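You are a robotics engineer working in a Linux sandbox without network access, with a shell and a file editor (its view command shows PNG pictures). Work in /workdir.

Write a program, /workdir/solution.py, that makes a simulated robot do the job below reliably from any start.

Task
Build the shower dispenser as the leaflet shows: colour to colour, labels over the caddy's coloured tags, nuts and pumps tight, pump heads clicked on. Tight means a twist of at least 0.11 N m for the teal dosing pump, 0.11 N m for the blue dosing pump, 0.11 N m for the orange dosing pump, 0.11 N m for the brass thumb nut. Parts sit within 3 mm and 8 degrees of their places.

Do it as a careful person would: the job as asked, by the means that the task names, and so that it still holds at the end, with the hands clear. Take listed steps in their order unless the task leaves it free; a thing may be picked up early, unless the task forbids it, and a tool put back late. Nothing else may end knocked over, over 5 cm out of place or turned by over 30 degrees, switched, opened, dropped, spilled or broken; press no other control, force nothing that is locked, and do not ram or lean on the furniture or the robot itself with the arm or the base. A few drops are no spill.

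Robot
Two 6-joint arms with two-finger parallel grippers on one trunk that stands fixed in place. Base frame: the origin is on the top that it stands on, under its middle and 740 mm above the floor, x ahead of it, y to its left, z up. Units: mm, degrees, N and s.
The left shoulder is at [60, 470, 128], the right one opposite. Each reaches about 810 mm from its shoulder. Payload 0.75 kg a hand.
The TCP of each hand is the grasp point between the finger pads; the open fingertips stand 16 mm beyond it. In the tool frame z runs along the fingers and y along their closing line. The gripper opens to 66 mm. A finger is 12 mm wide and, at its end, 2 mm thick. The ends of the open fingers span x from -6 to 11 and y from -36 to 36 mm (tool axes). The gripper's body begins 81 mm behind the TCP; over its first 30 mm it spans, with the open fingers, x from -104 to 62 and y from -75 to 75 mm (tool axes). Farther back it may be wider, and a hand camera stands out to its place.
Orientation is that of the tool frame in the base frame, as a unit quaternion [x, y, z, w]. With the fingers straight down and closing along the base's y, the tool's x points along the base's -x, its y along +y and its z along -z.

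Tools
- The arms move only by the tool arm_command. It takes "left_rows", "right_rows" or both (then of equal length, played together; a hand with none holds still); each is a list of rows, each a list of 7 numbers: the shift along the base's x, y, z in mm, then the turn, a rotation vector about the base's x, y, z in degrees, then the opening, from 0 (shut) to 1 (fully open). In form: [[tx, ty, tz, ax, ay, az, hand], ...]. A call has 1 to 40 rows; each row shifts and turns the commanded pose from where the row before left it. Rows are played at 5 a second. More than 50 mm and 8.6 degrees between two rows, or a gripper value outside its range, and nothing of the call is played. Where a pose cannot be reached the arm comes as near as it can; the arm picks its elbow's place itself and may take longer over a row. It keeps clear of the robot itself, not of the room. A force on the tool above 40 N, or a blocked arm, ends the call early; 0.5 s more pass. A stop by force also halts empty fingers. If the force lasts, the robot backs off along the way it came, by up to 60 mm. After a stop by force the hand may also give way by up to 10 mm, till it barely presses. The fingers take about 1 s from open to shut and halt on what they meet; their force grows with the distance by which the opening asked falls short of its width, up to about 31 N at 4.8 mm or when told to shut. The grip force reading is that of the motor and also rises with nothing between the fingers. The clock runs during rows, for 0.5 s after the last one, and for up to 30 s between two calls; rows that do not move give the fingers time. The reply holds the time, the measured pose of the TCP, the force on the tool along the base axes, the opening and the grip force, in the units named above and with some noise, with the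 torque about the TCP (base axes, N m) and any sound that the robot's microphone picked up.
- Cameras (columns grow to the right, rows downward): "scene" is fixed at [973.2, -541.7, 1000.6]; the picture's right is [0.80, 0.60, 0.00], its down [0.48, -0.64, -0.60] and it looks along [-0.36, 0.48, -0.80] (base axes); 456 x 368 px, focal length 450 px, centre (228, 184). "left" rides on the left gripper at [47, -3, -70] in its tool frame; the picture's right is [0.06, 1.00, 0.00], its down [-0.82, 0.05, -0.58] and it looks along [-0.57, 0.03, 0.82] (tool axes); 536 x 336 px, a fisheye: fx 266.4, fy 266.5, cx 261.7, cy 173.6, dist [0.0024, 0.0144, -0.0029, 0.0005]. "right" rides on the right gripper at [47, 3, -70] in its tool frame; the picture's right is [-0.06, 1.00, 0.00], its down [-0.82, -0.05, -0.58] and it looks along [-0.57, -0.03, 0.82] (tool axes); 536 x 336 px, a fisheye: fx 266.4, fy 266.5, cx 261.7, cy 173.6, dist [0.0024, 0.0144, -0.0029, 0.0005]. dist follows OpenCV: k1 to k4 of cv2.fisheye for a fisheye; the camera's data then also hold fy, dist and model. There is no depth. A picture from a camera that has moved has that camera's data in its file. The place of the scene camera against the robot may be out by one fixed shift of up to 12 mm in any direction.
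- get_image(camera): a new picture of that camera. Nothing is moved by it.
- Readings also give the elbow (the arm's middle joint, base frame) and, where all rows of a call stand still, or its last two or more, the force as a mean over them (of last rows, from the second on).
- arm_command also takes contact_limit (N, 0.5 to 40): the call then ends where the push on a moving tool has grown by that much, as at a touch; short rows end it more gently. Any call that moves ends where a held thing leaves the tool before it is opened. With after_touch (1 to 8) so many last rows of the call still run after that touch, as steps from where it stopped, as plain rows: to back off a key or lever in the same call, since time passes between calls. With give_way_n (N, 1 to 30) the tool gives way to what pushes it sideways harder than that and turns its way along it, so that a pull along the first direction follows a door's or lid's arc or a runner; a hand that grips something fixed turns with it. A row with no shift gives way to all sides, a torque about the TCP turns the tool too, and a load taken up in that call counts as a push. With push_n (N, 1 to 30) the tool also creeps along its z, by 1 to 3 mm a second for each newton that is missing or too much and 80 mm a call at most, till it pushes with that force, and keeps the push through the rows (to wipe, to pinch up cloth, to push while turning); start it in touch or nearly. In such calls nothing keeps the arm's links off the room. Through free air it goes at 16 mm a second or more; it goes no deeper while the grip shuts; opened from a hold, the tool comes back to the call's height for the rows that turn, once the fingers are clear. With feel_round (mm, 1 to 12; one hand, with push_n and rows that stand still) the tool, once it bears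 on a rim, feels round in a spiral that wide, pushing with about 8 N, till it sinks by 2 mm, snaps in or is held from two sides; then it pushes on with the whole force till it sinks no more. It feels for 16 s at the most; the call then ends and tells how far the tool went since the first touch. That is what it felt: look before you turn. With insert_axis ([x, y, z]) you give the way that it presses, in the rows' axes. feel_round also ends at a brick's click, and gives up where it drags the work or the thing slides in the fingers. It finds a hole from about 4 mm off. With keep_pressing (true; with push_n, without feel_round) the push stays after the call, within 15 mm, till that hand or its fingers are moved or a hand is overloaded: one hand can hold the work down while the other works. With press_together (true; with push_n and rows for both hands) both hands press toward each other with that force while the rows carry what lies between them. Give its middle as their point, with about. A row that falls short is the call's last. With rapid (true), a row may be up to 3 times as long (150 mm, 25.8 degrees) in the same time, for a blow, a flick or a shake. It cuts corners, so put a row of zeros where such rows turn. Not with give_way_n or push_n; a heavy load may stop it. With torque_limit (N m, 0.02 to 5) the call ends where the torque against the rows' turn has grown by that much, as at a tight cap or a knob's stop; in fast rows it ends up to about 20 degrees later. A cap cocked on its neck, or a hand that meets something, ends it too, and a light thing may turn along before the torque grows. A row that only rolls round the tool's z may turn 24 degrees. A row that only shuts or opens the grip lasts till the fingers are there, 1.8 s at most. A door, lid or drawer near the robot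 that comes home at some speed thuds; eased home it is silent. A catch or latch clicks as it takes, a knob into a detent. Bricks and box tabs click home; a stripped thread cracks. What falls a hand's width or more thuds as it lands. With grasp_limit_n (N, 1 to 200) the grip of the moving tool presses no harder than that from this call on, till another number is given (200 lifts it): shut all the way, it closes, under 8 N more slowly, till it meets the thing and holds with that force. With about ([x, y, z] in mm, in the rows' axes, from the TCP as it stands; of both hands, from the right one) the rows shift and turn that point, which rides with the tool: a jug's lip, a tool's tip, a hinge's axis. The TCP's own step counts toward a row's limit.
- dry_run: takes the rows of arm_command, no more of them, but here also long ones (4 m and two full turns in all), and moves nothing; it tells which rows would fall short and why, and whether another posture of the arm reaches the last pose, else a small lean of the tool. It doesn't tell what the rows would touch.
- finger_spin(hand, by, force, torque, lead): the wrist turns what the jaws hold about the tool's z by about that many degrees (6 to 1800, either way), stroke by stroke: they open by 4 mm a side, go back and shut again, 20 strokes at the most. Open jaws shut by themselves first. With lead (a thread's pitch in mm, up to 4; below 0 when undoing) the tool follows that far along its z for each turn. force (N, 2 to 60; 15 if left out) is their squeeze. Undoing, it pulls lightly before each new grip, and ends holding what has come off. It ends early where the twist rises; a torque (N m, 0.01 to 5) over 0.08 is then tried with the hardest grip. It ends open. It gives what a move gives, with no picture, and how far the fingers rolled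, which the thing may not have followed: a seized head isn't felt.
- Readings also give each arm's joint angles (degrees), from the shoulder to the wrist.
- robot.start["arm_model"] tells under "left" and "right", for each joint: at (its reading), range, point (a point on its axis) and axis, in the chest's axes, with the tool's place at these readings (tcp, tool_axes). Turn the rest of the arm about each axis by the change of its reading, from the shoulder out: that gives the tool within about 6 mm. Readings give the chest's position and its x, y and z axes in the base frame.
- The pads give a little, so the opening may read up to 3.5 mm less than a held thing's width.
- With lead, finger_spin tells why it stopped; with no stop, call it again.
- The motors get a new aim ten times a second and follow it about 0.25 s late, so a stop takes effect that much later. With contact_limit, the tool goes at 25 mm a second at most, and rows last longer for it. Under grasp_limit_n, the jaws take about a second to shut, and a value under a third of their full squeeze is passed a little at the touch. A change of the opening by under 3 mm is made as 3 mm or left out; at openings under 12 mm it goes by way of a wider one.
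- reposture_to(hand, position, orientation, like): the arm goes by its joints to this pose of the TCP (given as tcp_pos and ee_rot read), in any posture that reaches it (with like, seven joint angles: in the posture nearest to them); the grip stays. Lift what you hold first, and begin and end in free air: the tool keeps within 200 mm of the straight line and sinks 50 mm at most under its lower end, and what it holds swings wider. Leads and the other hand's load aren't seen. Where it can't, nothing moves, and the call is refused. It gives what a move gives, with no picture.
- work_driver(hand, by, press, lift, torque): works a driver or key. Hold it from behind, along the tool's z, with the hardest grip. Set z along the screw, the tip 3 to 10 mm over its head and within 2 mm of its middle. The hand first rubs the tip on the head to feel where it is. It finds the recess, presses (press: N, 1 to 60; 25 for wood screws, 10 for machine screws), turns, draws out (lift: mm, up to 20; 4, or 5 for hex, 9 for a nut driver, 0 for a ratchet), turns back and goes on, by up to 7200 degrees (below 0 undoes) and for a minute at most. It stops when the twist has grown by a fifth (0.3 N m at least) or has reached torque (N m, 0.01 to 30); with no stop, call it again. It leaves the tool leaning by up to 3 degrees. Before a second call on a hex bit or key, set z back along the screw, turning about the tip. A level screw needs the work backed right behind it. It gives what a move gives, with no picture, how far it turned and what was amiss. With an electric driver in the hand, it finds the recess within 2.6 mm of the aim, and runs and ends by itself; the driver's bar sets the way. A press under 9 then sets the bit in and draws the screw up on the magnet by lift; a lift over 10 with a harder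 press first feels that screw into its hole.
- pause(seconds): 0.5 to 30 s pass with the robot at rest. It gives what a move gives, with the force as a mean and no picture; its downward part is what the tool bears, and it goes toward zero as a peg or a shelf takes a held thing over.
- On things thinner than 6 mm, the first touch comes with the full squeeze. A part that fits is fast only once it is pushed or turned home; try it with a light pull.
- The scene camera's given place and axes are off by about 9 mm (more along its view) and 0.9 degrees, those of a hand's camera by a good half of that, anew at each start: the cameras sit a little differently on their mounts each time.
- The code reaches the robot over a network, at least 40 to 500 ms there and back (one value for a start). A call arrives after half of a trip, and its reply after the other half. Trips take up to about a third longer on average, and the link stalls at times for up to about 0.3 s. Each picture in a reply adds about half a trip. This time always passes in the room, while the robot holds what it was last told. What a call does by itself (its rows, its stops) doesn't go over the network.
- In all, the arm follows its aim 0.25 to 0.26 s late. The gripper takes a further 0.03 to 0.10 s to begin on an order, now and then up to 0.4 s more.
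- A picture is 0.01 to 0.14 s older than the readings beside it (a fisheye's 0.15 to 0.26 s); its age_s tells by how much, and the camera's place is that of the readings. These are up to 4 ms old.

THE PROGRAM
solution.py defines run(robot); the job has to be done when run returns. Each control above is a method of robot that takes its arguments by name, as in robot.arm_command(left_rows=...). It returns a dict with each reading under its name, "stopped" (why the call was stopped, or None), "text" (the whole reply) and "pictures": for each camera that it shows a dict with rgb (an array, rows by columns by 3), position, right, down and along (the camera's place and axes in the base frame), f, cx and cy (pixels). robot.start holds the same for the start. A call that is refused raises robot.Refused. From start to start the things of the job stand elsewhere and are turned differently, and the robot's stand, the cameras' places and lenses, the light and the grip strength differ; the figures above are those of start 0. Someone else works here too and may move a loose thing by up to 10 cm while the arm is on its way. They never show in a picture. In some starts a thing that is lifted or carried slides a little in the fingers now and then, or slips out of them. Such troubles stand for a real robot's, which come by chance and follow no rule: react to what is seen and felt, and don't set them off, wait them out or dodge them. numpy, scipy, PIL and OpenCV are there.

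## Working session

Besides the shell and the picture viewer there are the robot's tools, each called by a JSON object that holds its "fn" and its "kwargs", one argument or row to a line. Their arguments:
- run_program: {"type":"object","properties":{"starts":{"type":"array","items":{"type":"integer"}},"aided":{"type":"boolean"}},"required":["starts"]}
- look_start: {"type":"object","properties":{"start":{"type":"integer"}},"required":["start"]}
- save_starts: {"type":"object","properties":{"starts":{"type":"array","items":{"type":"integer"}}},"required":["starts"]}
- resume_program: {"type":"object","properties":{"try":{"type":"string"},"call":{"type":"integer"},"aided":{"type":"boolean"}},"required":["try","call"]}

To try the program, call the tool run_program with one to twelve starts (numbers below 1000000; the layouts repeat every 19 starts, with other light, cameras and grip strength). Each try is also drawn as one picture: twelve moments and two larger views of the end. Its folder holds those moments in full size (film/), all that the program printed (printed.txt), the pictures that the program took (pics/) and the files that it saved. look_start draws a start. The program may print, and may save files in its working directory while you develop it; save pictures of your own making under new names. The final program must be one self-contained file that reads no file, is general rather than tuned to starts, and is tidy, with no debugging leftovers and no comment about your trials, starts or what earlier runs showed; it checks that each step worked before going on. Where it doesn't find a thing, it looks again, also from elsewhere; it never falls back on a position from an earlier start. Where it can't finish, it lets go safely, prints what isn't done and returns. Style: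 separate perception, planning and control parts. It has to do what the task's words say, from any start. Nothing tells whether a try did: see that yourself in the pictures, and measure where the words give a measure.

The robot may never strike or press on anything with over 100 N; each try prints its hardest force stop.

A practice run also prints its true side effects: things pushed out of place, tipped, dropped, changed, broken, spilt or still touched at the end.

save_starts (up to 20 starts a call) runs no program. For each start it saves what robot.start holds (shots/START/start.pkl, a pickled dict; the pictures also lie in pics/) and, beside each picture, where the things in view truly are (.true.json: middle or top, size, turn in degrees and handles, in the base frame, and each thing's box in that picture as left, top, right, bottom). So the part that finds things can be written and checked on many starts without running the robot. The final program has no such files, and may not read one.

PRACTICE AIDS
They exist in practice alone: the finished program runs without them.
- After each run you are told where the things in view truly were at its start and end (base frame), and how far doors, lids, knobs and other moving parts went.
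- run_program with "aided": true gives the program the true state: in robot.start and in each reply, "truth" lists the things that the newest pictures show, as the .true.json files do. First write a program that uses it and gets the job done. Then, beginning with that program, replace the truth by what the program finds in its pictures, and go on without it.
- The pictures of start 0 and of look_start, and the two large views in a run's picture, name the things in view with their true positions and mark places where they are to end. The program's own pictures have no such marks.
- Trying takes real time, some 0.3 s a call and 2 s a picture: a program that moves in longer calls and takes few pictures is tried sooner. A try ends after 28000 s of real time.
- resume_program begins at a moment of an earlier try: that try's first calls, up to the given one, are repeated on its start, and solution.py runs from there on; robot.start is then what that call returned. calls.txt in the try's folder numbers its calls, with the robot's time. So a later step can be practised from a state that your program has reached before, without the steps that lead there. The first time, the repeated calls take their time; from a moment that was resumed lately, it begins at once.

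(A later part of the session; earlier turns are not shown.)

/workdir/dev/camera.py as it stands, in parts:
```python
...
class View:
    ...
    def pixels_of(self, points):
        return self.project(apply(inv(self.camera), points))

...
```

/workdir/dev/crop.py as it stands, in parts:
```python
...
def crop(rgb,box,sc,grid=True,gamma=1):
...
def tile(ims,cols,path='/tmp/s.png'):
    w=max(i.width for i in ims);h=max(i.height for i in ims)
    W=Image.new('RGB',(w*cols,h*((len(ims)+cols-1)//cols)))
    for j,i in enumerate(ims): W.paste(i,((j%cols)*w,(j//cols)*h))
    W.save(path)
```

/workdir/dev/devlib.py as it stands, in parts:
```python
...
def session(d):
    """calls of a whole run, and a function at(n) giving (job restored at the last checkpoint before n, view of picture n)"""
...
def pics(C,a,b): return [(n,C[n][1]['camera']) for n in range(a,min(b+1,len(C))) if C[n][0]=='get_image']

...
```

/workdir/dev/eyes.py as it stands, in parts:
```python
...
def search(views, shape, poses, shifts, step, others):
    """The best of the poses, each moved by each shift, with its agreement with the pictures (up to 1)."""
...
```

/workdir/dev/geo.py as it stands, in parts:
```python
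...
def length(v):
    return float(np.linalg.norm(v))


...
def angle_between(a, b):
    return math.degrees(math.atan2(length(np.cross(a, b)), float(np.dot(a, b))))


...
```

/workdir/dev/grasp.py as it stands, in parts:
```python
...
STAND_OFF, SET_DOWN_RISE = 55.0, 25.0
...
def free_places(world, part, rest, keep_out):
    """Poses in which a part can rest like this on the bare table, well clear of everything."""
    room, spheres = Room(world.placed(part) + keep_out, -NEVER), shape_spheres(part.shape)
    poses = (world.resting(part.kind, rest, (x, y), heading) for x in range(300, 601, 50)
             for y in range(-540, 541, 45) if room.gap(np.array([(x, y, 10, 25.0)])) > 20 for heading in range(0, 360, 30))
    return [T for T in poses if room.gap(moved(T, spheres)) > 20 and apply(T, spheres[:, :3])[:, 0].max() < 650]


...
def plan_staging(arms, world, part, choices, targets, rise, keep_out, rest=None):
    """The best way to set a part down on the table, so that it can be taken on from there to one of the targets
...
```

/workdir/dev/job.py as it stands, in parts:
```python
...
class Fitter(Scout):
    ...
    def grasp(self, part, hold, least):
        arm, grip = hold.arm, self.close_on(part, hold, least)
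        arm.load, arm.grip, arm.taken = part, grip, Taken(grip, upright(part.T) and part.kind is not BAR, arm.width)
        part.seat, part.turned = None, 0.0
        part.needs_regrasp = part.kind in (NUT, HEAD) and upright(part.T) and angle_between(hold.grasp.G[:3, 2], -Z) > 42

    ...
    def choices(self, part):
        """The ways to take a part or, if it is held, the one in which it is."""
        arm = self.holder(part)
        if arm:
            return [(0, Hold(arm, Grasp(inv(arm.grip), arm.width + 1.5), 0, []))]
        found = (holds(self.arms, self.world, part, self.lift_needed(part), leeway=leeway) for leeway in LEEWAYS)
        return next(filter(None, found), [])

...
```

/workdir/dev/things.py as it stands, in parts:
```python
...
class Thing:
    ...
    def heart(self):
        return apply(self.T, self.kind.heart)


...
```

```bash
cd /workdir/dev; for s in 3007 3008 3010; do echo == $s; ./lg 047_start$s 60 400 | grep -E "DROPPED|relocate|RESULT|HELD| seen |gripped|arrived" | cut -c1-170; done
```

```text
== 3007
#66 seen blue pump head left True [0.6 0.3 -0.3 -0.1 0.1 0.3] 0.65
#68 arrived [1.2 -0.5 -0.1 0.3 0.2 0.5]
#69 gripped [0.4 -0.5 -1.0 0.1 0.3 0.4] 21.90 23
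#76 DROPPED blue pump head [495.1 -67.1 48.0] || true [583.0, -60.0, 9.0] yaw -108.0 tilt 180
#86 relocate blue pump head False 0.59 [576.3 -55.1 7.8] [0.0 0.0 -1.0] || true [583.0, -60.0, 9.0] yaw -108.0 tilt 180
#97 relocate blue pump head False 0.52 [576.9 -55.2 7.6] [0.0 0.0 -1.0] || true [583.0, -60.0, 9.0] yaw -108.0 tilt 180
#108 relocate blue pump head False 0.60 [576.6 -54.9 7.7] [0.0 0.0 -1.0] || true [583.0, -60.0, 9.0] yaw -108.0 tilt 180
#119 relocate blue pump head False 0.60 [576.3 -54.8 7.6] [-0.0 0.0 -1.0] || true [583.0, -60.0, 9.0] yaw -108.0 tilt 180
#130 relocate blue pump head False 0.52 [576.7 -55.2 7.7] [0.0 0.0 -1.0] || true [583.0, -60.0, 9.0] yaw -108.0 tilt 180
#141 relocate blue pump head False 0.61 [576.7 -54.9 7.6] [0.0 0.0 -1.0] || true [583.0, -60.0, 9.0] yaw -108.0 tilt 180
#141 RESULT failed blue pump head                      ~~~~~~~^^^^^^^^^^^^^^^^^^^^^^^^^^^^^^^^^^^^^^^^^
#144 seen orange pump head left False [0.0 0.0 0.0 0.0 0.0 0.0] 0.00
#144 RESULT failed orange pump head 0, in grasp
#146 seen second nut left True [0.1 0.7 -0.1 -0.0 0.2 -0.0] 0.68
#148 arrived [0.6 -0.1 -0.2 0.0 0.0 0.2]
#149 gripped [0.0 -0.1 -2.2 -0.1 0.1 0.1] 24.60 25.60
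#156 DROPPED second nut [499.6 82.3 66.6] || true [534.0, 169.0, 13.0] yaw -27.0 tilt 86
#166 relocate second nut False 0.62 [537.2 171.2 12.2] [0.9 -0.4 -0.1] || true [534.0, 169.0, 13.0] yaw -27.0 tilt 86
#168 seen second nut left True [0.4 0.9 0.0 1.2 2.6 -4.3] 0.66
#170 arrived [1.2 -1.1 9.0 -0.5 -0.5 -0.1]
#184 relocate second nut False 0.61 [537.4 171.3 11.9] [0.9 -0.4 -0.1] || true [534.0, 169.0, 13.0] yaw -27.0 tilt 86
#186 seen second nut left True [0.1 0.5 -0.0 0.1 1.1 -3.5] 0.66
#188 arrived [0.2 -1.1 8.3 -0.0 -0.3 -0.1]
#202 relocate second nut False 0.62 [537.2 171.3 12.5] [0.9 -0.4 -0.0] || true [534.0, 169.0, 13.0] yaw -27.0 tilt 86
#204 seen second nut left True [-0.1 0.2 0.1 0.3 1.5 -1.8] 0.66
#206 arrived [1.0 0.3 9.1 -0.5 -0.3 0.0]
#220 relocate second nut False 0.63 [537.1 171.5 12.2] [0.9 -0.4 -0.1] || true [534.0, 169.0, 13.0] yaw -27.0 tilt 86
#222 seen second nut left True [-0.0 -0.2 0.0 -0.3 0.5 0.2] 0.65
#224 arrived [0.9 -0.3 9.1 -0.4 -0.2 -0.1]
#238 relocate second nut False 0.61 [537.2 171.5 11.8] [0.9 -0.4 -0.1] || true [534.0, 169.0, 13.0] yaw -27.0 tilt 86
#240 seen second nut left True [-0.3 0.5 0.2 -1.4 -1.8 -1.4] 0.64
#242 arrived [0.1 0.7 8.8 -0.1 -0.4 0.0]
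#256 relocate second nut False 0.66 [537.4 172.0 12.3] [0.9 -0.4 -0.1] || true [534.0, 169.0, 13.0] yaw -27.0 tilt 86
#256 RESULT failed second nut self.close_on(part, hold, least)
== 3008
#61 seen orange pump left True [0.2 -0.4 0.1 -0.1 -1.8 -0.1] 0.00
#63 arrived [-0.0 0.5 1.1 0.0 -0.2 -0.1]
#64 gripped [-0.5 0.4 1.2 -0.3 -0.4 -0.3] 30.90 32.40
#75 seen caddy left True [-1.9 2.8 1.4 0.1 0.3 -0.0] 0.59
#77 arrived [0.4 -1.0 2.0 0.1 -0.0 -0.2]
#78 gripped [0.3 -2.2 1.8 -0.0 0.0 -0.5] 54.80 55.20
#90 seen blue pump head left True [-0.1 0.0 -0.4 0.2 0.1 0.2] 0.55
#92 arrived [0.9 0.5 1.4 -0.0 0.2 0.1]
#93 gripped [0.8 0.6 0.5 0.1 0.4 0.0] 21.80 23
#100 DROPPED blue pump head [492.8 -68.2 48.8] || true [460.0, -25.0, 9.0] yaw 52.0 tilt 180
#110 relocate blue pump head False 0.55 [462.1 -29.2 7.9] [-0.0 0.0 -1.0] || true [460.0, -25.0, 9.0] yaw 52.0 tilt 180
#122 relocate blue pump head False 0.60 [462.4 -28.9 7.6] [0.0 0.0 -1.0] || true [460.0, -25.0, 9.0] yaw 52.0 tilt 180
#133 relocate blue pump head False 0.61 [462.2 -29.2 8.1] [0.0 0.0 -1.0] || true [460.0, -25.0, 9.0] yaw 52.0 tilt 180
#144 relocate blue pump head False 0.59 [461.9 -29.3 8.1] [-0.0 0.0 -1.0] || true [460.0, -25.0, 9.0] yaw 52.0 tilt 180
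#156 relocate blue pump head False 0.60 [462.5 -29.0 7.7] [-0.0 0.0 -1.0] || true [460.0, -25.0, 9.0] yaw 52.0 tilt 180
#167 relocate blue pump head False 0.58 [462.3 -29.0 7.8] [0.0 0.0 -1.0] || true [460.0, -25.0, 9.0] yaw 52.0 tilt 180
#167 RESULT failed blue pump head                      ~~~~~~~^^^^^^^^^^^^^^^^^^^^^^^^^^^^^^^^^^^^^^^^^
#170 seen orange pump head left True [-0.0 -0.1 -0.4 -0.1 -0.2 0.2] 0.61
#172 arrived [0.9 0.7 0.0 -0.2 0.1 0.4]
#173 gripped [0.9 1.1 0.1 -0.1 0.0 0.4] 21.80 23
#180 DROPPED orange pump head [498.3 92.5 63.5] || true [427.0, 61.0, 9.0] yaw 43.0 tilt 90
#190 relocate orange pump head False 0.54 [427.8 70.2 10.5] [0.7 -0.7 -0.0] || true [427.0, 61.0, 9.0] yaw 43.0 tilt 90
#192 seen orange pump head left True [1.0 -0.3 -0.8 0.4 -0.6 -0.1] 0.59
#194 arrived [-0.8 0.1 0.9 -0.1 -0.1 -0.3]
#195 gripped [-1.9 1.3 -1.0 0.3 0.2 -0.4] 42.00 43
#206 seen orange pump head left True [-0.2 2.1 -1.0 -1.7 0.3 1.1] 0.64
#208 arrived [-0.9 -1.2 -1.2 -0.2 0.3 -0.2]
#209 gripped [-0.9 -1.4 -1.4 -0.1 0.2 -0.2] 41.80 43
#221 seen orange pump head right True [-0.0 -0.3 -1.0 -0.9 0.7 0.3] 0.65
#223 arrived [-0.1 2.7 1.3 -0.1 0.0 0.0]
#225 gripped [1.0 -0.6 -1.4 -0.1 -0.1 -0.1] 42.00 43
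#230 HELD [68.7 0.9 181.4 -1.0 1.1 -1.5] || true [ 65.    2.3 181. ] yaw 1 tilt 0 caddy [335.0, 25.0] 90.0
#237 RESULT ok orange pump head || true [309.0, -171.0, 9.0] yaw -179.0 tilt 0
#240 seen second nut left True [-0.7 0.0 0.0 -0.1 0.1 0.0] 0.70
#242 arrived [1.0 -0.6 0.1 -0.0 0.0 -0.0]
#243 gripped [0.3 -0.8 -1.7 -0.1 0.4 0.1] 25.00 25.60
#250 DROPPED second nut [507.5 91.8 56.8] || true [473.0, 57.0, 13.0] yaw 136.0 tilt 86
#260 relocate second nut False 0.70 [466.3 58.6 12.4] [-0.7 -0.7 -0.0] || true [473.0, 57.0, 13.0] yaw 136.0 tilt 86
#263 seen second nut right True [-0.1 0.5 0.0 1.0 -0.3 3.8] 0.69
#265 arrived [0.8 0.2 -1.2 0.3 0.0 0.3]
#266 gripped [1.0 0.7 -0.8 0.1 0.1 0.1] 24.10 25.60
#271 HELD [117.9 -0.5 150.0 -1.2 -0.9 -160.5] || true [119.   0. 146.] yaw -71 tilt 180 caddy [335.0, 25.0] 90.0
#286 relocate second nut False 0.00 False False || true [585.0, 280.0, 12.0] yaw 90.0 tilt 0
#311 relocate second nut True 0.00 False False || true [585.0, 280.0, 12.0] yaw 90.0 tilt 0
#338 relocate second nut True 0.38 [316.7 -537.9 8.3] [-0.0 0.0 1.0] || true [323.0, -537.0, 8.0] yaw 100.0 tilt 180
#340 seen second nut right True [0.5 -0.3 0.3 0.1 0.1 0.0] 0.67
#342 arrived [2.8 -1.2 1.8 -0.1 -0.0 -0.1]
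#344 gripped [-1.4 1.5 1.0 -0.0 -0.2 0.2] 23.10 25.60
#349 HELD [121.1 1.6 149.9 0.6 -0.6 -151.2] || true [121.   1. 146.] yaw -47 tilt 179 caddy [335.0, 25.0] 90.0
#357 RESULT ok second nut || true [304.0, -538.0, 8.0] yaw 104.0 tilt 180
== 3010
#68 seen blue pump head left True [0.7 0.5 0.0 -0.1 0.1 0.2] 0.64
#70 arrived [-0.7 -0.5 -2.0 0.0 0.3 -0.0]
#71 gripped [-0.8 -0.8 -2.0 0.0 0.3 -0.0] 22.00 23
#78 DROPPED blue pump head [498.3 -62.5 49.7] || true [592.0, 9.0, 9.0] yaw -137.0 tilt 180
#89 relocate blue pump head False 0.61 [583.0 13.3 7.8] [0.0 -0.0 -1.0] || true [592.0, 9.0, 9.0] yaw -137.0 tilt 180
#100 relocate blue pump head False 0.54 [583.7 12.8 7.6] [0.0 -0.0 -1.0] || true [592.0, 9.0, 9.0] yaw -137.0 tilt 180
#112 relocate blue pump head False 0.56 [582.6 13.1 7.8] [0.0 0.0 -1.0] || true [592.0, 9.0, 9.0] yaw -137.0 tilt 180
#123 relocate blue pump head False 0.53 [583.4 13.2 7.8] [0.0 -0.0 -1.0] || true [592.0, 9.0, 9.0] yaw -137.0 tilt 180
#134 relocate blue pump head False 0.54 [583.4 12.9 7.5] [0.0 -0.0 -1.0] || true [592.0, 9.0, 9.0] yaw -137.0 tilt 180
#146 relocate blue pump head False 0.54 [582.8 12.9 7.8] [0.0 -0.0 -1.0] || true [592.0, 9.0, 9.0] yaw -137.0 tilt 180
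#146 RESULT failed blue pump head                      ~~~~~~~^^^^^^^^^^^^^^^^^^^^^^^^^^^^^^^^^^^^^^^^^
#149 seen orange pump head left True [0.0 -0.3 -0.6 -0.1 -0.1 -0.6] 0.67
#151 arrived [-0.2 -0.7 -1.2 -0.1 -0.3 -0.3]
#152 gripped [-0.4 -0.7 -1.5 -0.1 -0.3 -0.3] 22.00 23
#159 DROPPED orange pump head [485.3 82.7 58.3] || true [570.0, 134.0, 9.0] yaw -59.0 tilt 180
#169 relocate orange pump head False 0.64 [559.4 126.8 8.0] [0.0 -0.0 -1.0] || true [570.0, 134.0, 9.0] yaw -59.0 tilt 180
#180 relocate orange pump head False 0.60 [559.3 126.8 8.3] [0.0 -0.0 -1.0] || true [570.0, 134.0, 9.0] yaw -59.0 tilt 180
#191 relocate orange pump head False 0.54 [559.4 126.7 8.5] [0.0 -0.0 -1.0] || true [570.0, 134.0, 9.0] yaw -59.0 tilt 180
#202 relocate orange pump head False 0.63 [559.4 126.8 8.0] [0.0 -0.0 -1.0] || true [570.0, 134.0, 9.0] yaw -59.0 tilt 180
#213 relocate orange pump head False 0.60 [559.4 126.6 8.3] [0.0 -0.0 -1.0] || true [570.0, 134.0, 9.0] yaw -59.0 tilt 180
#224 relocate orange pump head False 0.56 [559.6 126.7 8.0] [0.0 -0.0 -1.0] || true [570.0, 134.0, 9.0] yaw -59.0 tilt 180
#224 RESULT failed orange pump head                    ~~~~~~~^^^^^^^^^^^^^^^^^^^^^^^^^^^^^^^^^^^^^^^^^
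#226 seen second nut left True [-0.0 0.6 -0.1 0.0 0.1 -0.0] 0.72
#228 arrived [0.9 1.0 0.6 0.0 0.1 0.2]
#230 gripped [-1.4 0.3 -2.4 -0.2 0.5 -0.2] 24.80 25.60
#237 DROPPED second nut [506.3 94.4 58.2] || true [435.0, 32.0, 13.0] yaw -131.0 tilt 90
#248 relocate second nut False 0.63 [432.3 28.4 12.7] [0.8 -0.7 -0.0] || true [435.0, 32.0, 13.0] yaw -131.0 tilt 90
#251 seen second nut left True [-0.0 0.3 -0.1 1.6 1.0 0.5] 0.64
#253 arrived [-3.4 2.5 -2.8 0.8 0.7 0.1]
#255 gripped [2.8 -1.6 -0.4 -0.6 -0.2 -0.2] 23.80 25.60
#267 seen second nut right True [0.1 -0.9 -0.1 -0.6 -0.4 -0.2] 0.67
#269 arrived [0.4 -0.4 -1.5 -0.1 -0.1 0.2]
#270 gripped [1.3 1.3 -2.1 0.3 -0.0 -0.3] 23.40 25.60
#275 HELD [119.6 -1.2 154.9 -3.7 -0.2 179.0] || true [121.  -3. 152.] yaw -135 tilt 176 caddy [349.0, 27.0] 90.0
#283 RESULT ok second nut || true [305.0, -534.0, 13.0] yaw 126.0 tilt 86
```

```bash
cd /workdir/dev && cat > t_n.py <<'E'
from devlib import *
ims=[]
for run,ns in (('047_start3008',(240,260,263,338,340)),('047_start3010',(226,248,251,267)),('047_start3007',(146,166,168))):
    C,at=session(run)
    for c in ns:
        n=pics(C,c-2,c)[-1][0]; j,v=at(n)
        ts=[t for t in v.truth if 'nut' in t['name']]
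        ps=[v.pixels_of(np.array(t['centre'])[None])[0] for t in ts]; k=np.argmin([length(p-(262,190)) for p in ps]); p=ps[k]
        print(run,n,ts[k]['tilt'] if 'tilt' in ts[k] else 0)
        ims.append(crop(v.rgb,(int(p[0]-50),int(p[1]-50),int(p[0]+50),int(p[1]+50)),3,False,.8))
tile(ims,4)
E
python t_n.py; sed -n '/^def free_places/,$p' grasp.py
```

```text
047_start3008 240 0
047_start3008 260 86
047_start3008 263 0
047_start3008 338 0
047_start3008 340 180
047_start3010 226 0
047_start3010 248 90
047_start3010 251 90
047_start3010 267 86
047_start3007 146 0
047_start3007 166 86
047_start3007 168 86
def free_places(world, part, rest, keep_out):
    """Poses in which a part can rest like this on the bare table, well clear of everything."""
    room, spheres = Room(world.placed(part) + keep_out, -NEVER), shape_spheres(part.shape)
    poses = (world.resting(part.kind, rest, (x, y), heading) for x in range(300, 601, 50)
             for y in range(-540, 541, 45) if room.gap(np.array([(x, y, 10, 25.0)])) > 20 for heading in range(0, 360, 30))
    return [T for T in poses if room.gap(moved(T, spheres)) > 20 and apply(T, spheres[:, :3])[:, 0].max() < 650]


def distinct(options, key):
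    """Of some (cost, option) pairs, the cheapest for each value of key(option)."""
    return list({key(option): (cost, option) for cost, option in sorted(options, key=lambda pair: -pair[0])}.values())


def plan_staging(arms, world, part, choices, targets, rise, keep_out, rest=None):
    """The best way to set a part down on the table, so that it can be taken on from there to one of the targets
    with another grasp, as (cost, (hold, resting pose))."""
    places = np.array(free_places(world, part, rest or part.kind.rests[0], keep_out))

    def attitude(option):
        return option[0].side, option[1].width, *np.round(5 * (places[0] @ option[1].G)[2, :3])

    def placing(option):
        return best_target(option[0], world, part, option[1], targets, rise)[0], option

    def least(options):
        return np.min([np.full(len(places), NEVER)] + [cost + reach_cost(o[0], places @ o[1].G) for cost, o in options], axis=0)

    def both_ways(k):
        room = Room(world.placed(part) + keep_out + [(part.shape, places[k])])
        onward = cheapest([(cost + reach_cost(arm, places[k] @ grasp.G), (arm, room, places[k] @ grasp.G, grasp.width))
                           for cost, (arm, grasp) in seconds], lambda option: access(*option))[0]
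        cost, plan = plan_transfer(world, part, firsts, [places[k]], SET_DOWN_RISE) if onward < NEVER else (NEVER, None)
        return cost + onward - bound[k], plan

    options = [(cost, (arm, grasp)) for cost, grasp in grasps(part.kind, places[0], 0) for arm in arms]
    firsts = distinct(choices, attitude)
    seconds = distinct(ranked(options if part.kind.period else distinct(options, attitude), placing), attitude)
    bound = least(firsts) + least(seconds)
    far = np.linalg.norm(places[:, :2, 3] - part.T[:2, 3], axis=1)
    return cheapest(sorted(zip(bound + far / 60, range(len(places))))[:80], both_ways)


def plan_detour(arms, world, part, choices):
    """For a part that has fallen awkwardly: the best way to set it down as it lies, or on another side, so that it can
    be staged from there, as (cost, (hold, resting pose))."""
    stages = free_places(world, part, part.kind.rests[0], [])[::5]
    as_it_lies = Rest(part.T[:3, :3], part.heart()[2] - world.floor(part.heart()), 360, 1)
    return min((plan_staging(arms, world, part, choices, stages, SET_DOWN_RISE, [], rest)
                for rest in [as_it_lies] + part.kind.rests[1:]), key=lambda plan: plan[0])


def alike(T, period):
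    """The poses that serve as well as T."""
    return [T @ pose(rz(turn)) for turn in range(0, 360, period or 15)]


def screwing_pose(point, heading):
    return pose(rz(heading) @ ry(180), point)


def screwing_cost(arm, point):
    """The cost of holding the tool straight down at a point, and a little over it."""
    heading = azimuth(point - SHOULDER[arm.side])
    return sum(reach_cost(arm, screwing_pose(point + up * Z, heading)) for up in (0, 18))


def footprint_gaps(T, things):
    """How far each thing is from the footprint of the caddy at T."""
    base = Shape(5)
    base.boxes = np.array([[0, 0, 0, 133, 39.5, 400, 0]])
    room = Room([(base, T)])
    return [room.distances(apply(t.T, t.shape.points)).min() for t in things]


def working_cost(arms, T):
    """The cost of reaching straight down to every screw and, less needful, to the pump heads, with the caddy at T."""
    def cost(x, height):
        return min(screwing_cost(arm, apply(T, (x, 0, height))) for arm in arms)

    return sum(cost(x, NECK_TOP + 8) for x in SOCKETS + STUDS) + sum(min(cost(x, NECK_TOP + 45), 40) / 2 for x in SOCKETS)


def caddy_places(arms, world):
    """(cost, pose, parts in the way) for places of the caddy at which the arms reach straight down to every screw."""
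    fixed = [t for t in [world.leaflet] + world.trays if t.T is not None]
    loose = [t for t in world.things(world.caddy, *fixed) if t.seat is None]
    here, yaw, places = world.caddy.T, azimuth(world.caddy.T[:, 0]), []
    parts_side = np.sign(np.mean([t.T[1, 3] for t in world.pumps + world.heads if t.T is not None]))
    square = 90 + 180 * round((yaw - 90) / 180)
    for x, y, turn in itertools.product(range(330, 451, 8), range(-64, 65, 8), (0, -8, 8, -16, 16)):
        T = pose(rz(square + turn), (x, y, 0))
        cost = working_cost(arms, T)
        if cost < NEVER:
            gaps = footprint_gaps(T, fixed)
            cost += sum(NEVER if gap < 8 else max(0, 25 - gap) for gap in gaps)
        if cost < NEVER:
            way = [stepped(here, s * step_between(here, T)) for s in (0.33, 0.66)]
            on_the_way = np.min([footprint_gaps(P, fixed + loose) for P in way], axis=0)
            blocking = [t for t, passing, near in zip(loose, on_the_way[len(fixed):], footprint_gaps(T, loose))
                        if passing < 12 or near < 30]
            if on_the_way[:len(fixed)].min(initial=NEVER) > 6:
                cost += 12 * len(blocking) - 0.35 * min(parts_side * y, 36) + 0.15 * abs(square + turn - yaw)
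                places.append((cost, T, blocking))
    return sorted(places, key=lambda place: place[0])


def hemmed_in(arms, world, place):
    """The loose parts that will be much harder to take once the caddy stands built at that place."""
    def cost(part, keep_out):
        return min([cost for cost, _ in holds(arms, world, part, None, keep_out, 1)], default=NEVER)

    near = [part for part in world.pumps + world.heads + world.nuts
            if part.T is not None and part.seat is None and footprint_gaps(place, [part])[0] < 150]
    return [part for part in near if cost(part, world.built_at(place)) > cost(part, ()) + 20]
```

View /tmp/s.png

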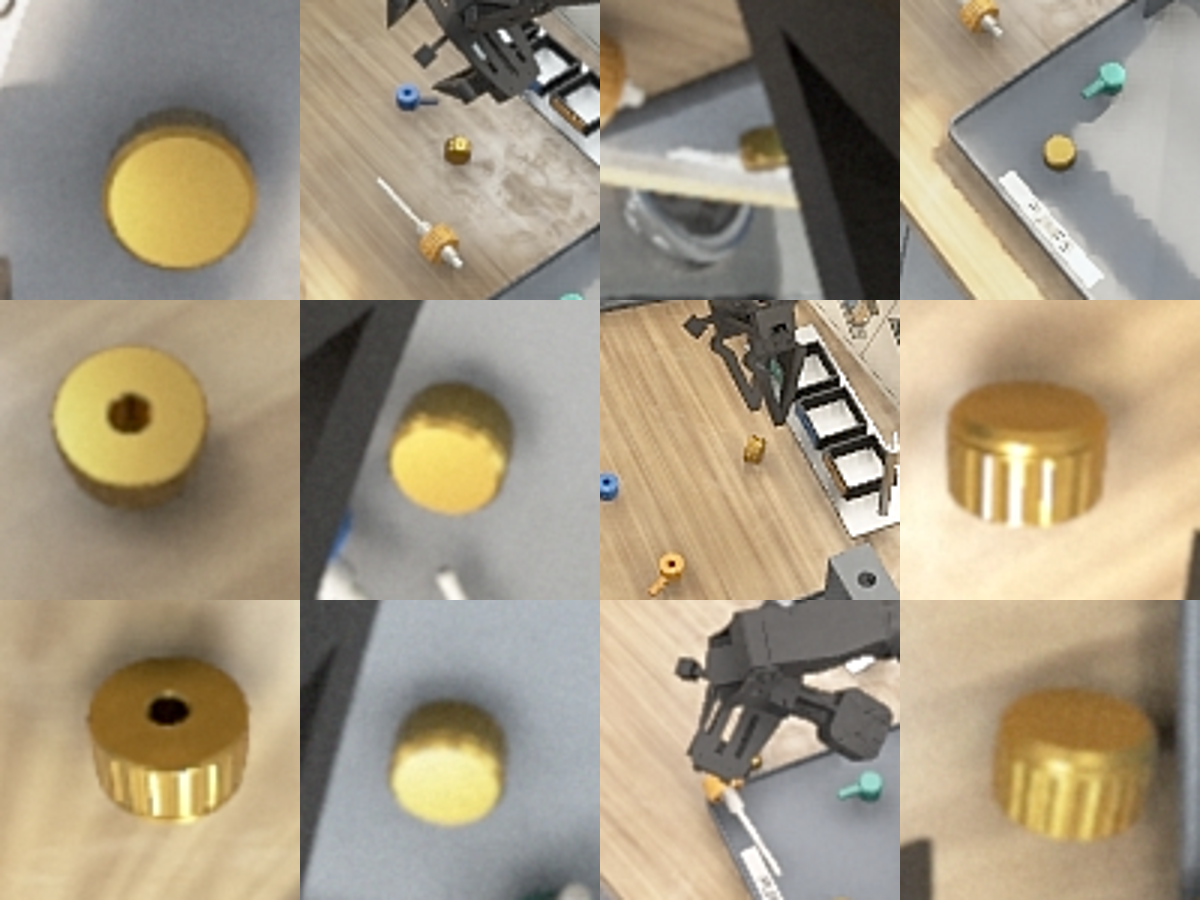

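```bash
cd /workdir/dev && sed -n '1,/^def free_places/p' grasp.py; cat > t_ud.py <<'E'
from devlib import *
for run,n,name in (('047_start3007',86,'blue pump head'),('047_start3008',110,'blue pump head'),('047_start3010',169,'orange pump head')):
    C,at=session(run); n=pics(C,n-12,n)
    j,_=at(n[0][0]); V=[at(k,j)[1] for k,_ in n]; w=j.world
    part=next(p for p in w.parts if p.name==name); j.search([part],V); print(run,part.heart(),part.T[:3,2])
    t=time.time(); ch=j.choices(part); print(len(ch),time.time()-t,sorted({(h.arm.side,h.grasp.width,round(angle_between((part.T@h.grasp.G)[:3,2],-Z))) for c,h in ch}))
    stages=free_places(w,part,part.kind.rests[0],[])[::5]
    for rest in part.kind.rests[1:]:
        t=time.time(); c,p=plan_staging(j.arms,w,part,ch,stages,SET_DOWN_RISE,[],rest); print('  ',c,time.time()-t)
E
python t_ud.py
```

```text
from plan import *
# ======================================================================================
# Planning: grasps and places
# ======================================================================================

STAND_OFF, SET_DOWN_RISE = 55.0, 25.0

# The tool's pose in the part's frame, and the part's width there.
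Grasp = collections.namedtuple("Grasp", "G width")
# Who takes a part and how, the opening to come with, and the shifts that draw it clear.
Hold = collections.namedtuple("Hold", "arm grasp opening way_out")


def backed(T, distance):
    return T @ pose(p=-distance * Z)


def grasps(kind, T, floor):
    """(cost, grasp) for the ways in which the fingers can hold a part that lies at T."""
    floor += 0.6 if kind is BAR else 2.5
    for grip in kind.grips:
        tool = T @ grip.G
        tilt, roll = math.degrees(math.acos(np.clip(-tool[2, 2], -1, 1))), math.degrees(math.asin(min(abs(tool[2, 1]), 1)))
        if tilt > 75 or roll > 35:
            continue
        back = 0.0
        for frame, lowest, opening in ((grip.G, grip.lowest, grip.width), (tool, floor, grip.width + 9)):
            fingers = moved(frame, finger_spheres(round(opening)))
            back = max(back, (lowest - (fingers[:, 2] - fingers[:, 3]).min()) / max(-frame[2, 2], 0.05))
        if back <= 11:
            yield grip.cost + (tilt / 20) ** 2 + (roll / 10) ** 2 + (back / 6) ** 3, Grasp(backed(grip.G, back), grip.width)


def access(arm, room, T, width):
    """The cost of coming to a grasp, or leaving it, along the fingers, and the opening to do it with."""
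    def tightness(opening):
        q = arm.model.rough_joints(T)
        if room.arm_gap(arm.side, q, T, opening) < 0.3:
            return NEVER, opening
        gap = min(room.hand_gap(shifted(backed(T, back), 5 * Z), opening) for back in (0, 15, 35, STAND_OFF))
        return (NEVER if gap < 2 else 3 * max(0.0, min(6.5, (opening - width) / 2 - 1) - gap)), opening

    extra = 0.5 * reach_cost(arm, backed(T, STAND_OFF))
    return cheapest([(extra + cost, min(width + margin, FULL_OPENING)) for cost, margin in ((0, 16), (6, 9))], tightness)


def way_out(arm, room, T, grasp, shape):
    """The cost of drawing a grasped part clear of its surroundings till it can go straight up, and the shifts."""
    load = moved(inv(grasp.G), shape_spheres(shape))

    def gap(shift):
        return min(room.hand_gap(shifted(T, shift), grasp.width),
                   room.gap(moved(shifted(T, shift), load)) - max(room.leeway - 1.5, 0))

    def scraping(way):
        corners, start, gone = [np.zeros(3), *way, way[-1] + 100 * Z], gap(np.zeros(3)), 0.0
        for a, b in zip(corners, corners[1:]):
            count = 1 + int(length(b - a) / 10)
            for shift in np.linspace(a, b, count + 1)[1:]:
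                gone += length(b - a) / count
                if gap(shift) < min(start + 0.15 * gone, 5) - 1:
                    return NEVER, way
        return 0.5 * max(reach_cost(arm, shifted(T, shift)) for shift in way), way

    behind = azimuth(-T[:3, 2]) if T[2, 2] > -0.98 else azimuth(SHOULDER[arm.side] - T[:3, 3])
    ways = [(0, [22 * Z])] + [(4 + far / 15 + abs(turn) / 30 + 20 / up, [up * Z, up * Z + far * rz(behind + turn) @ X])
                              for far in (35, 70, 110) for turn in (0, -40, 40, -90, 90) for up in (22, 8)]
    return cheapest(ways, scraping)


def best_target(arm, world, part, grasp, targets, rise):
    """The cost of the best of some target poses for a part that is held like this and let down from that
    height, and that pose."""
    room, eye = Room(world.placed(part)), grasp.G @ arm.model.mount()
    ahead = apply(inv(eye), -rise * Z)
    blind = 40 * bool(upright(targets[0]) and abs(ahead[1]) > 0.62 * ahead[2])
    blind += max(0.0, 42 - np.abs(eye[:2, 3]).max()) / 3 if part.kind is BOTTLE else 0
    blind += 150 * bool(part.kind is PUMP and upright(targets[0]) and grasp.width < 15)

    def crowding(T):
        tool = T @ grasp.G
        cost = access(arm, room, tool, grasp.width)[0]
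        if cost < NEVER:
            gap = min(room.hand_gap(shifted(tool, up * Z), grasp.width) for up in np.linspace(10, rise, 4))
            cost += NEVER if gap < 3 else 2 * max(0.0, 10 - gap)
        return cost, T

    tools = np.array(targets) @ grasp.G
    return cheapest(zip(blind + reach_cost(arm, tools) + 0.5 * reach_cost(arm, pose(p=rise * Z) @ tools), targets), crowding)


def holds(arms, world, part, lift=None, keep_out=(), count=1000, leeway=0.0):
    """(cost, hold) for the ways to take a part from where it lies, the best first. With lift, it is to go straight
    up by that much."""
    around, with_part = (Room([*placed, *keep_out], leeway=leeway) for placed in (world.placed(part), world.placed()))

    def taking(option):
        arm, grasp = option
        coming, opening = access(arm, with_part, part.T @ grasp.G, grasp.width)
        if lift is None and coming < NEVER:
            leaving, way = way_out(arm, around, part.T @ grasp.G, grasp, part.shape)
        else:
            leaving, way = 0.5 * reach_cost(arm, shifted(part.T @ grasp.G, (lift or 0) * Z)), [(lift or 0) * Z]
        return coming + leaving, Hold(arm, grasp, opening, way)

    return ranked([(cost + reach_cost(arm, part.T @ grasp.G), (arm, grasp))
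                   for cost, grasp in grasps(part.kind, part.T, world.floor(part.heart())) for arm in arms], taking, count)


def plan_transfer(world, part, choices, targets, rise):
    """The best of some holds for taking a part to one of the targets, as (cost, (hold, target))."""
    def placing(hold):
        cost, target = best_target(hold.arm, world, part, hold.grasp, targets, rise)
        return cost, (hold, target)

    return cheapest(choices, placing)


def free_places(world, part, rest, keep_out):
047_start3007 [576.3 -55.1   7.9] [ 0.  0. -1.]
0 0.07510042190551758 []
   inf 0.12876009941101074
   inf 0.5095479488372803
   inf 0.44765663146972656
   inf 0.5092289447784424
047_start3008 [462.1 -29.2   7.9] [-0.  0. -1.]
5 0.038610219955444336 [('left', 23, 20), ('left', 23, 30), ('left', 23, 40)]
   inf 0.1180267333984375
   inf 0.8141913414001465
   inf 0.950969934463501
   inf 0.8926384449005127
047_start3010 [559.9 126.5   9. ] [0. 0. 1.]
58 0.39805054664611816 [('left', 23, 10), ('left', 23, 20), ('left', 23, 30), ('left', 23, 35), ('left', 23, 40), ('left', 23, 45), ('left', 23, 50), ('left', 23, 55), ('left', 43, 10), ('left', 43, 20), ('left', 43, 30), ('left', 43, 40), ('left', 43.2, 10), ('left', 43.2, 20), ('left', 43.2, 30), ('left', 43.2, 40)]
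   inf 0.17368459701538086
   inf 2.6483047008514404
   inf 2.252518653869629
   inf 2.0673165321350098
```

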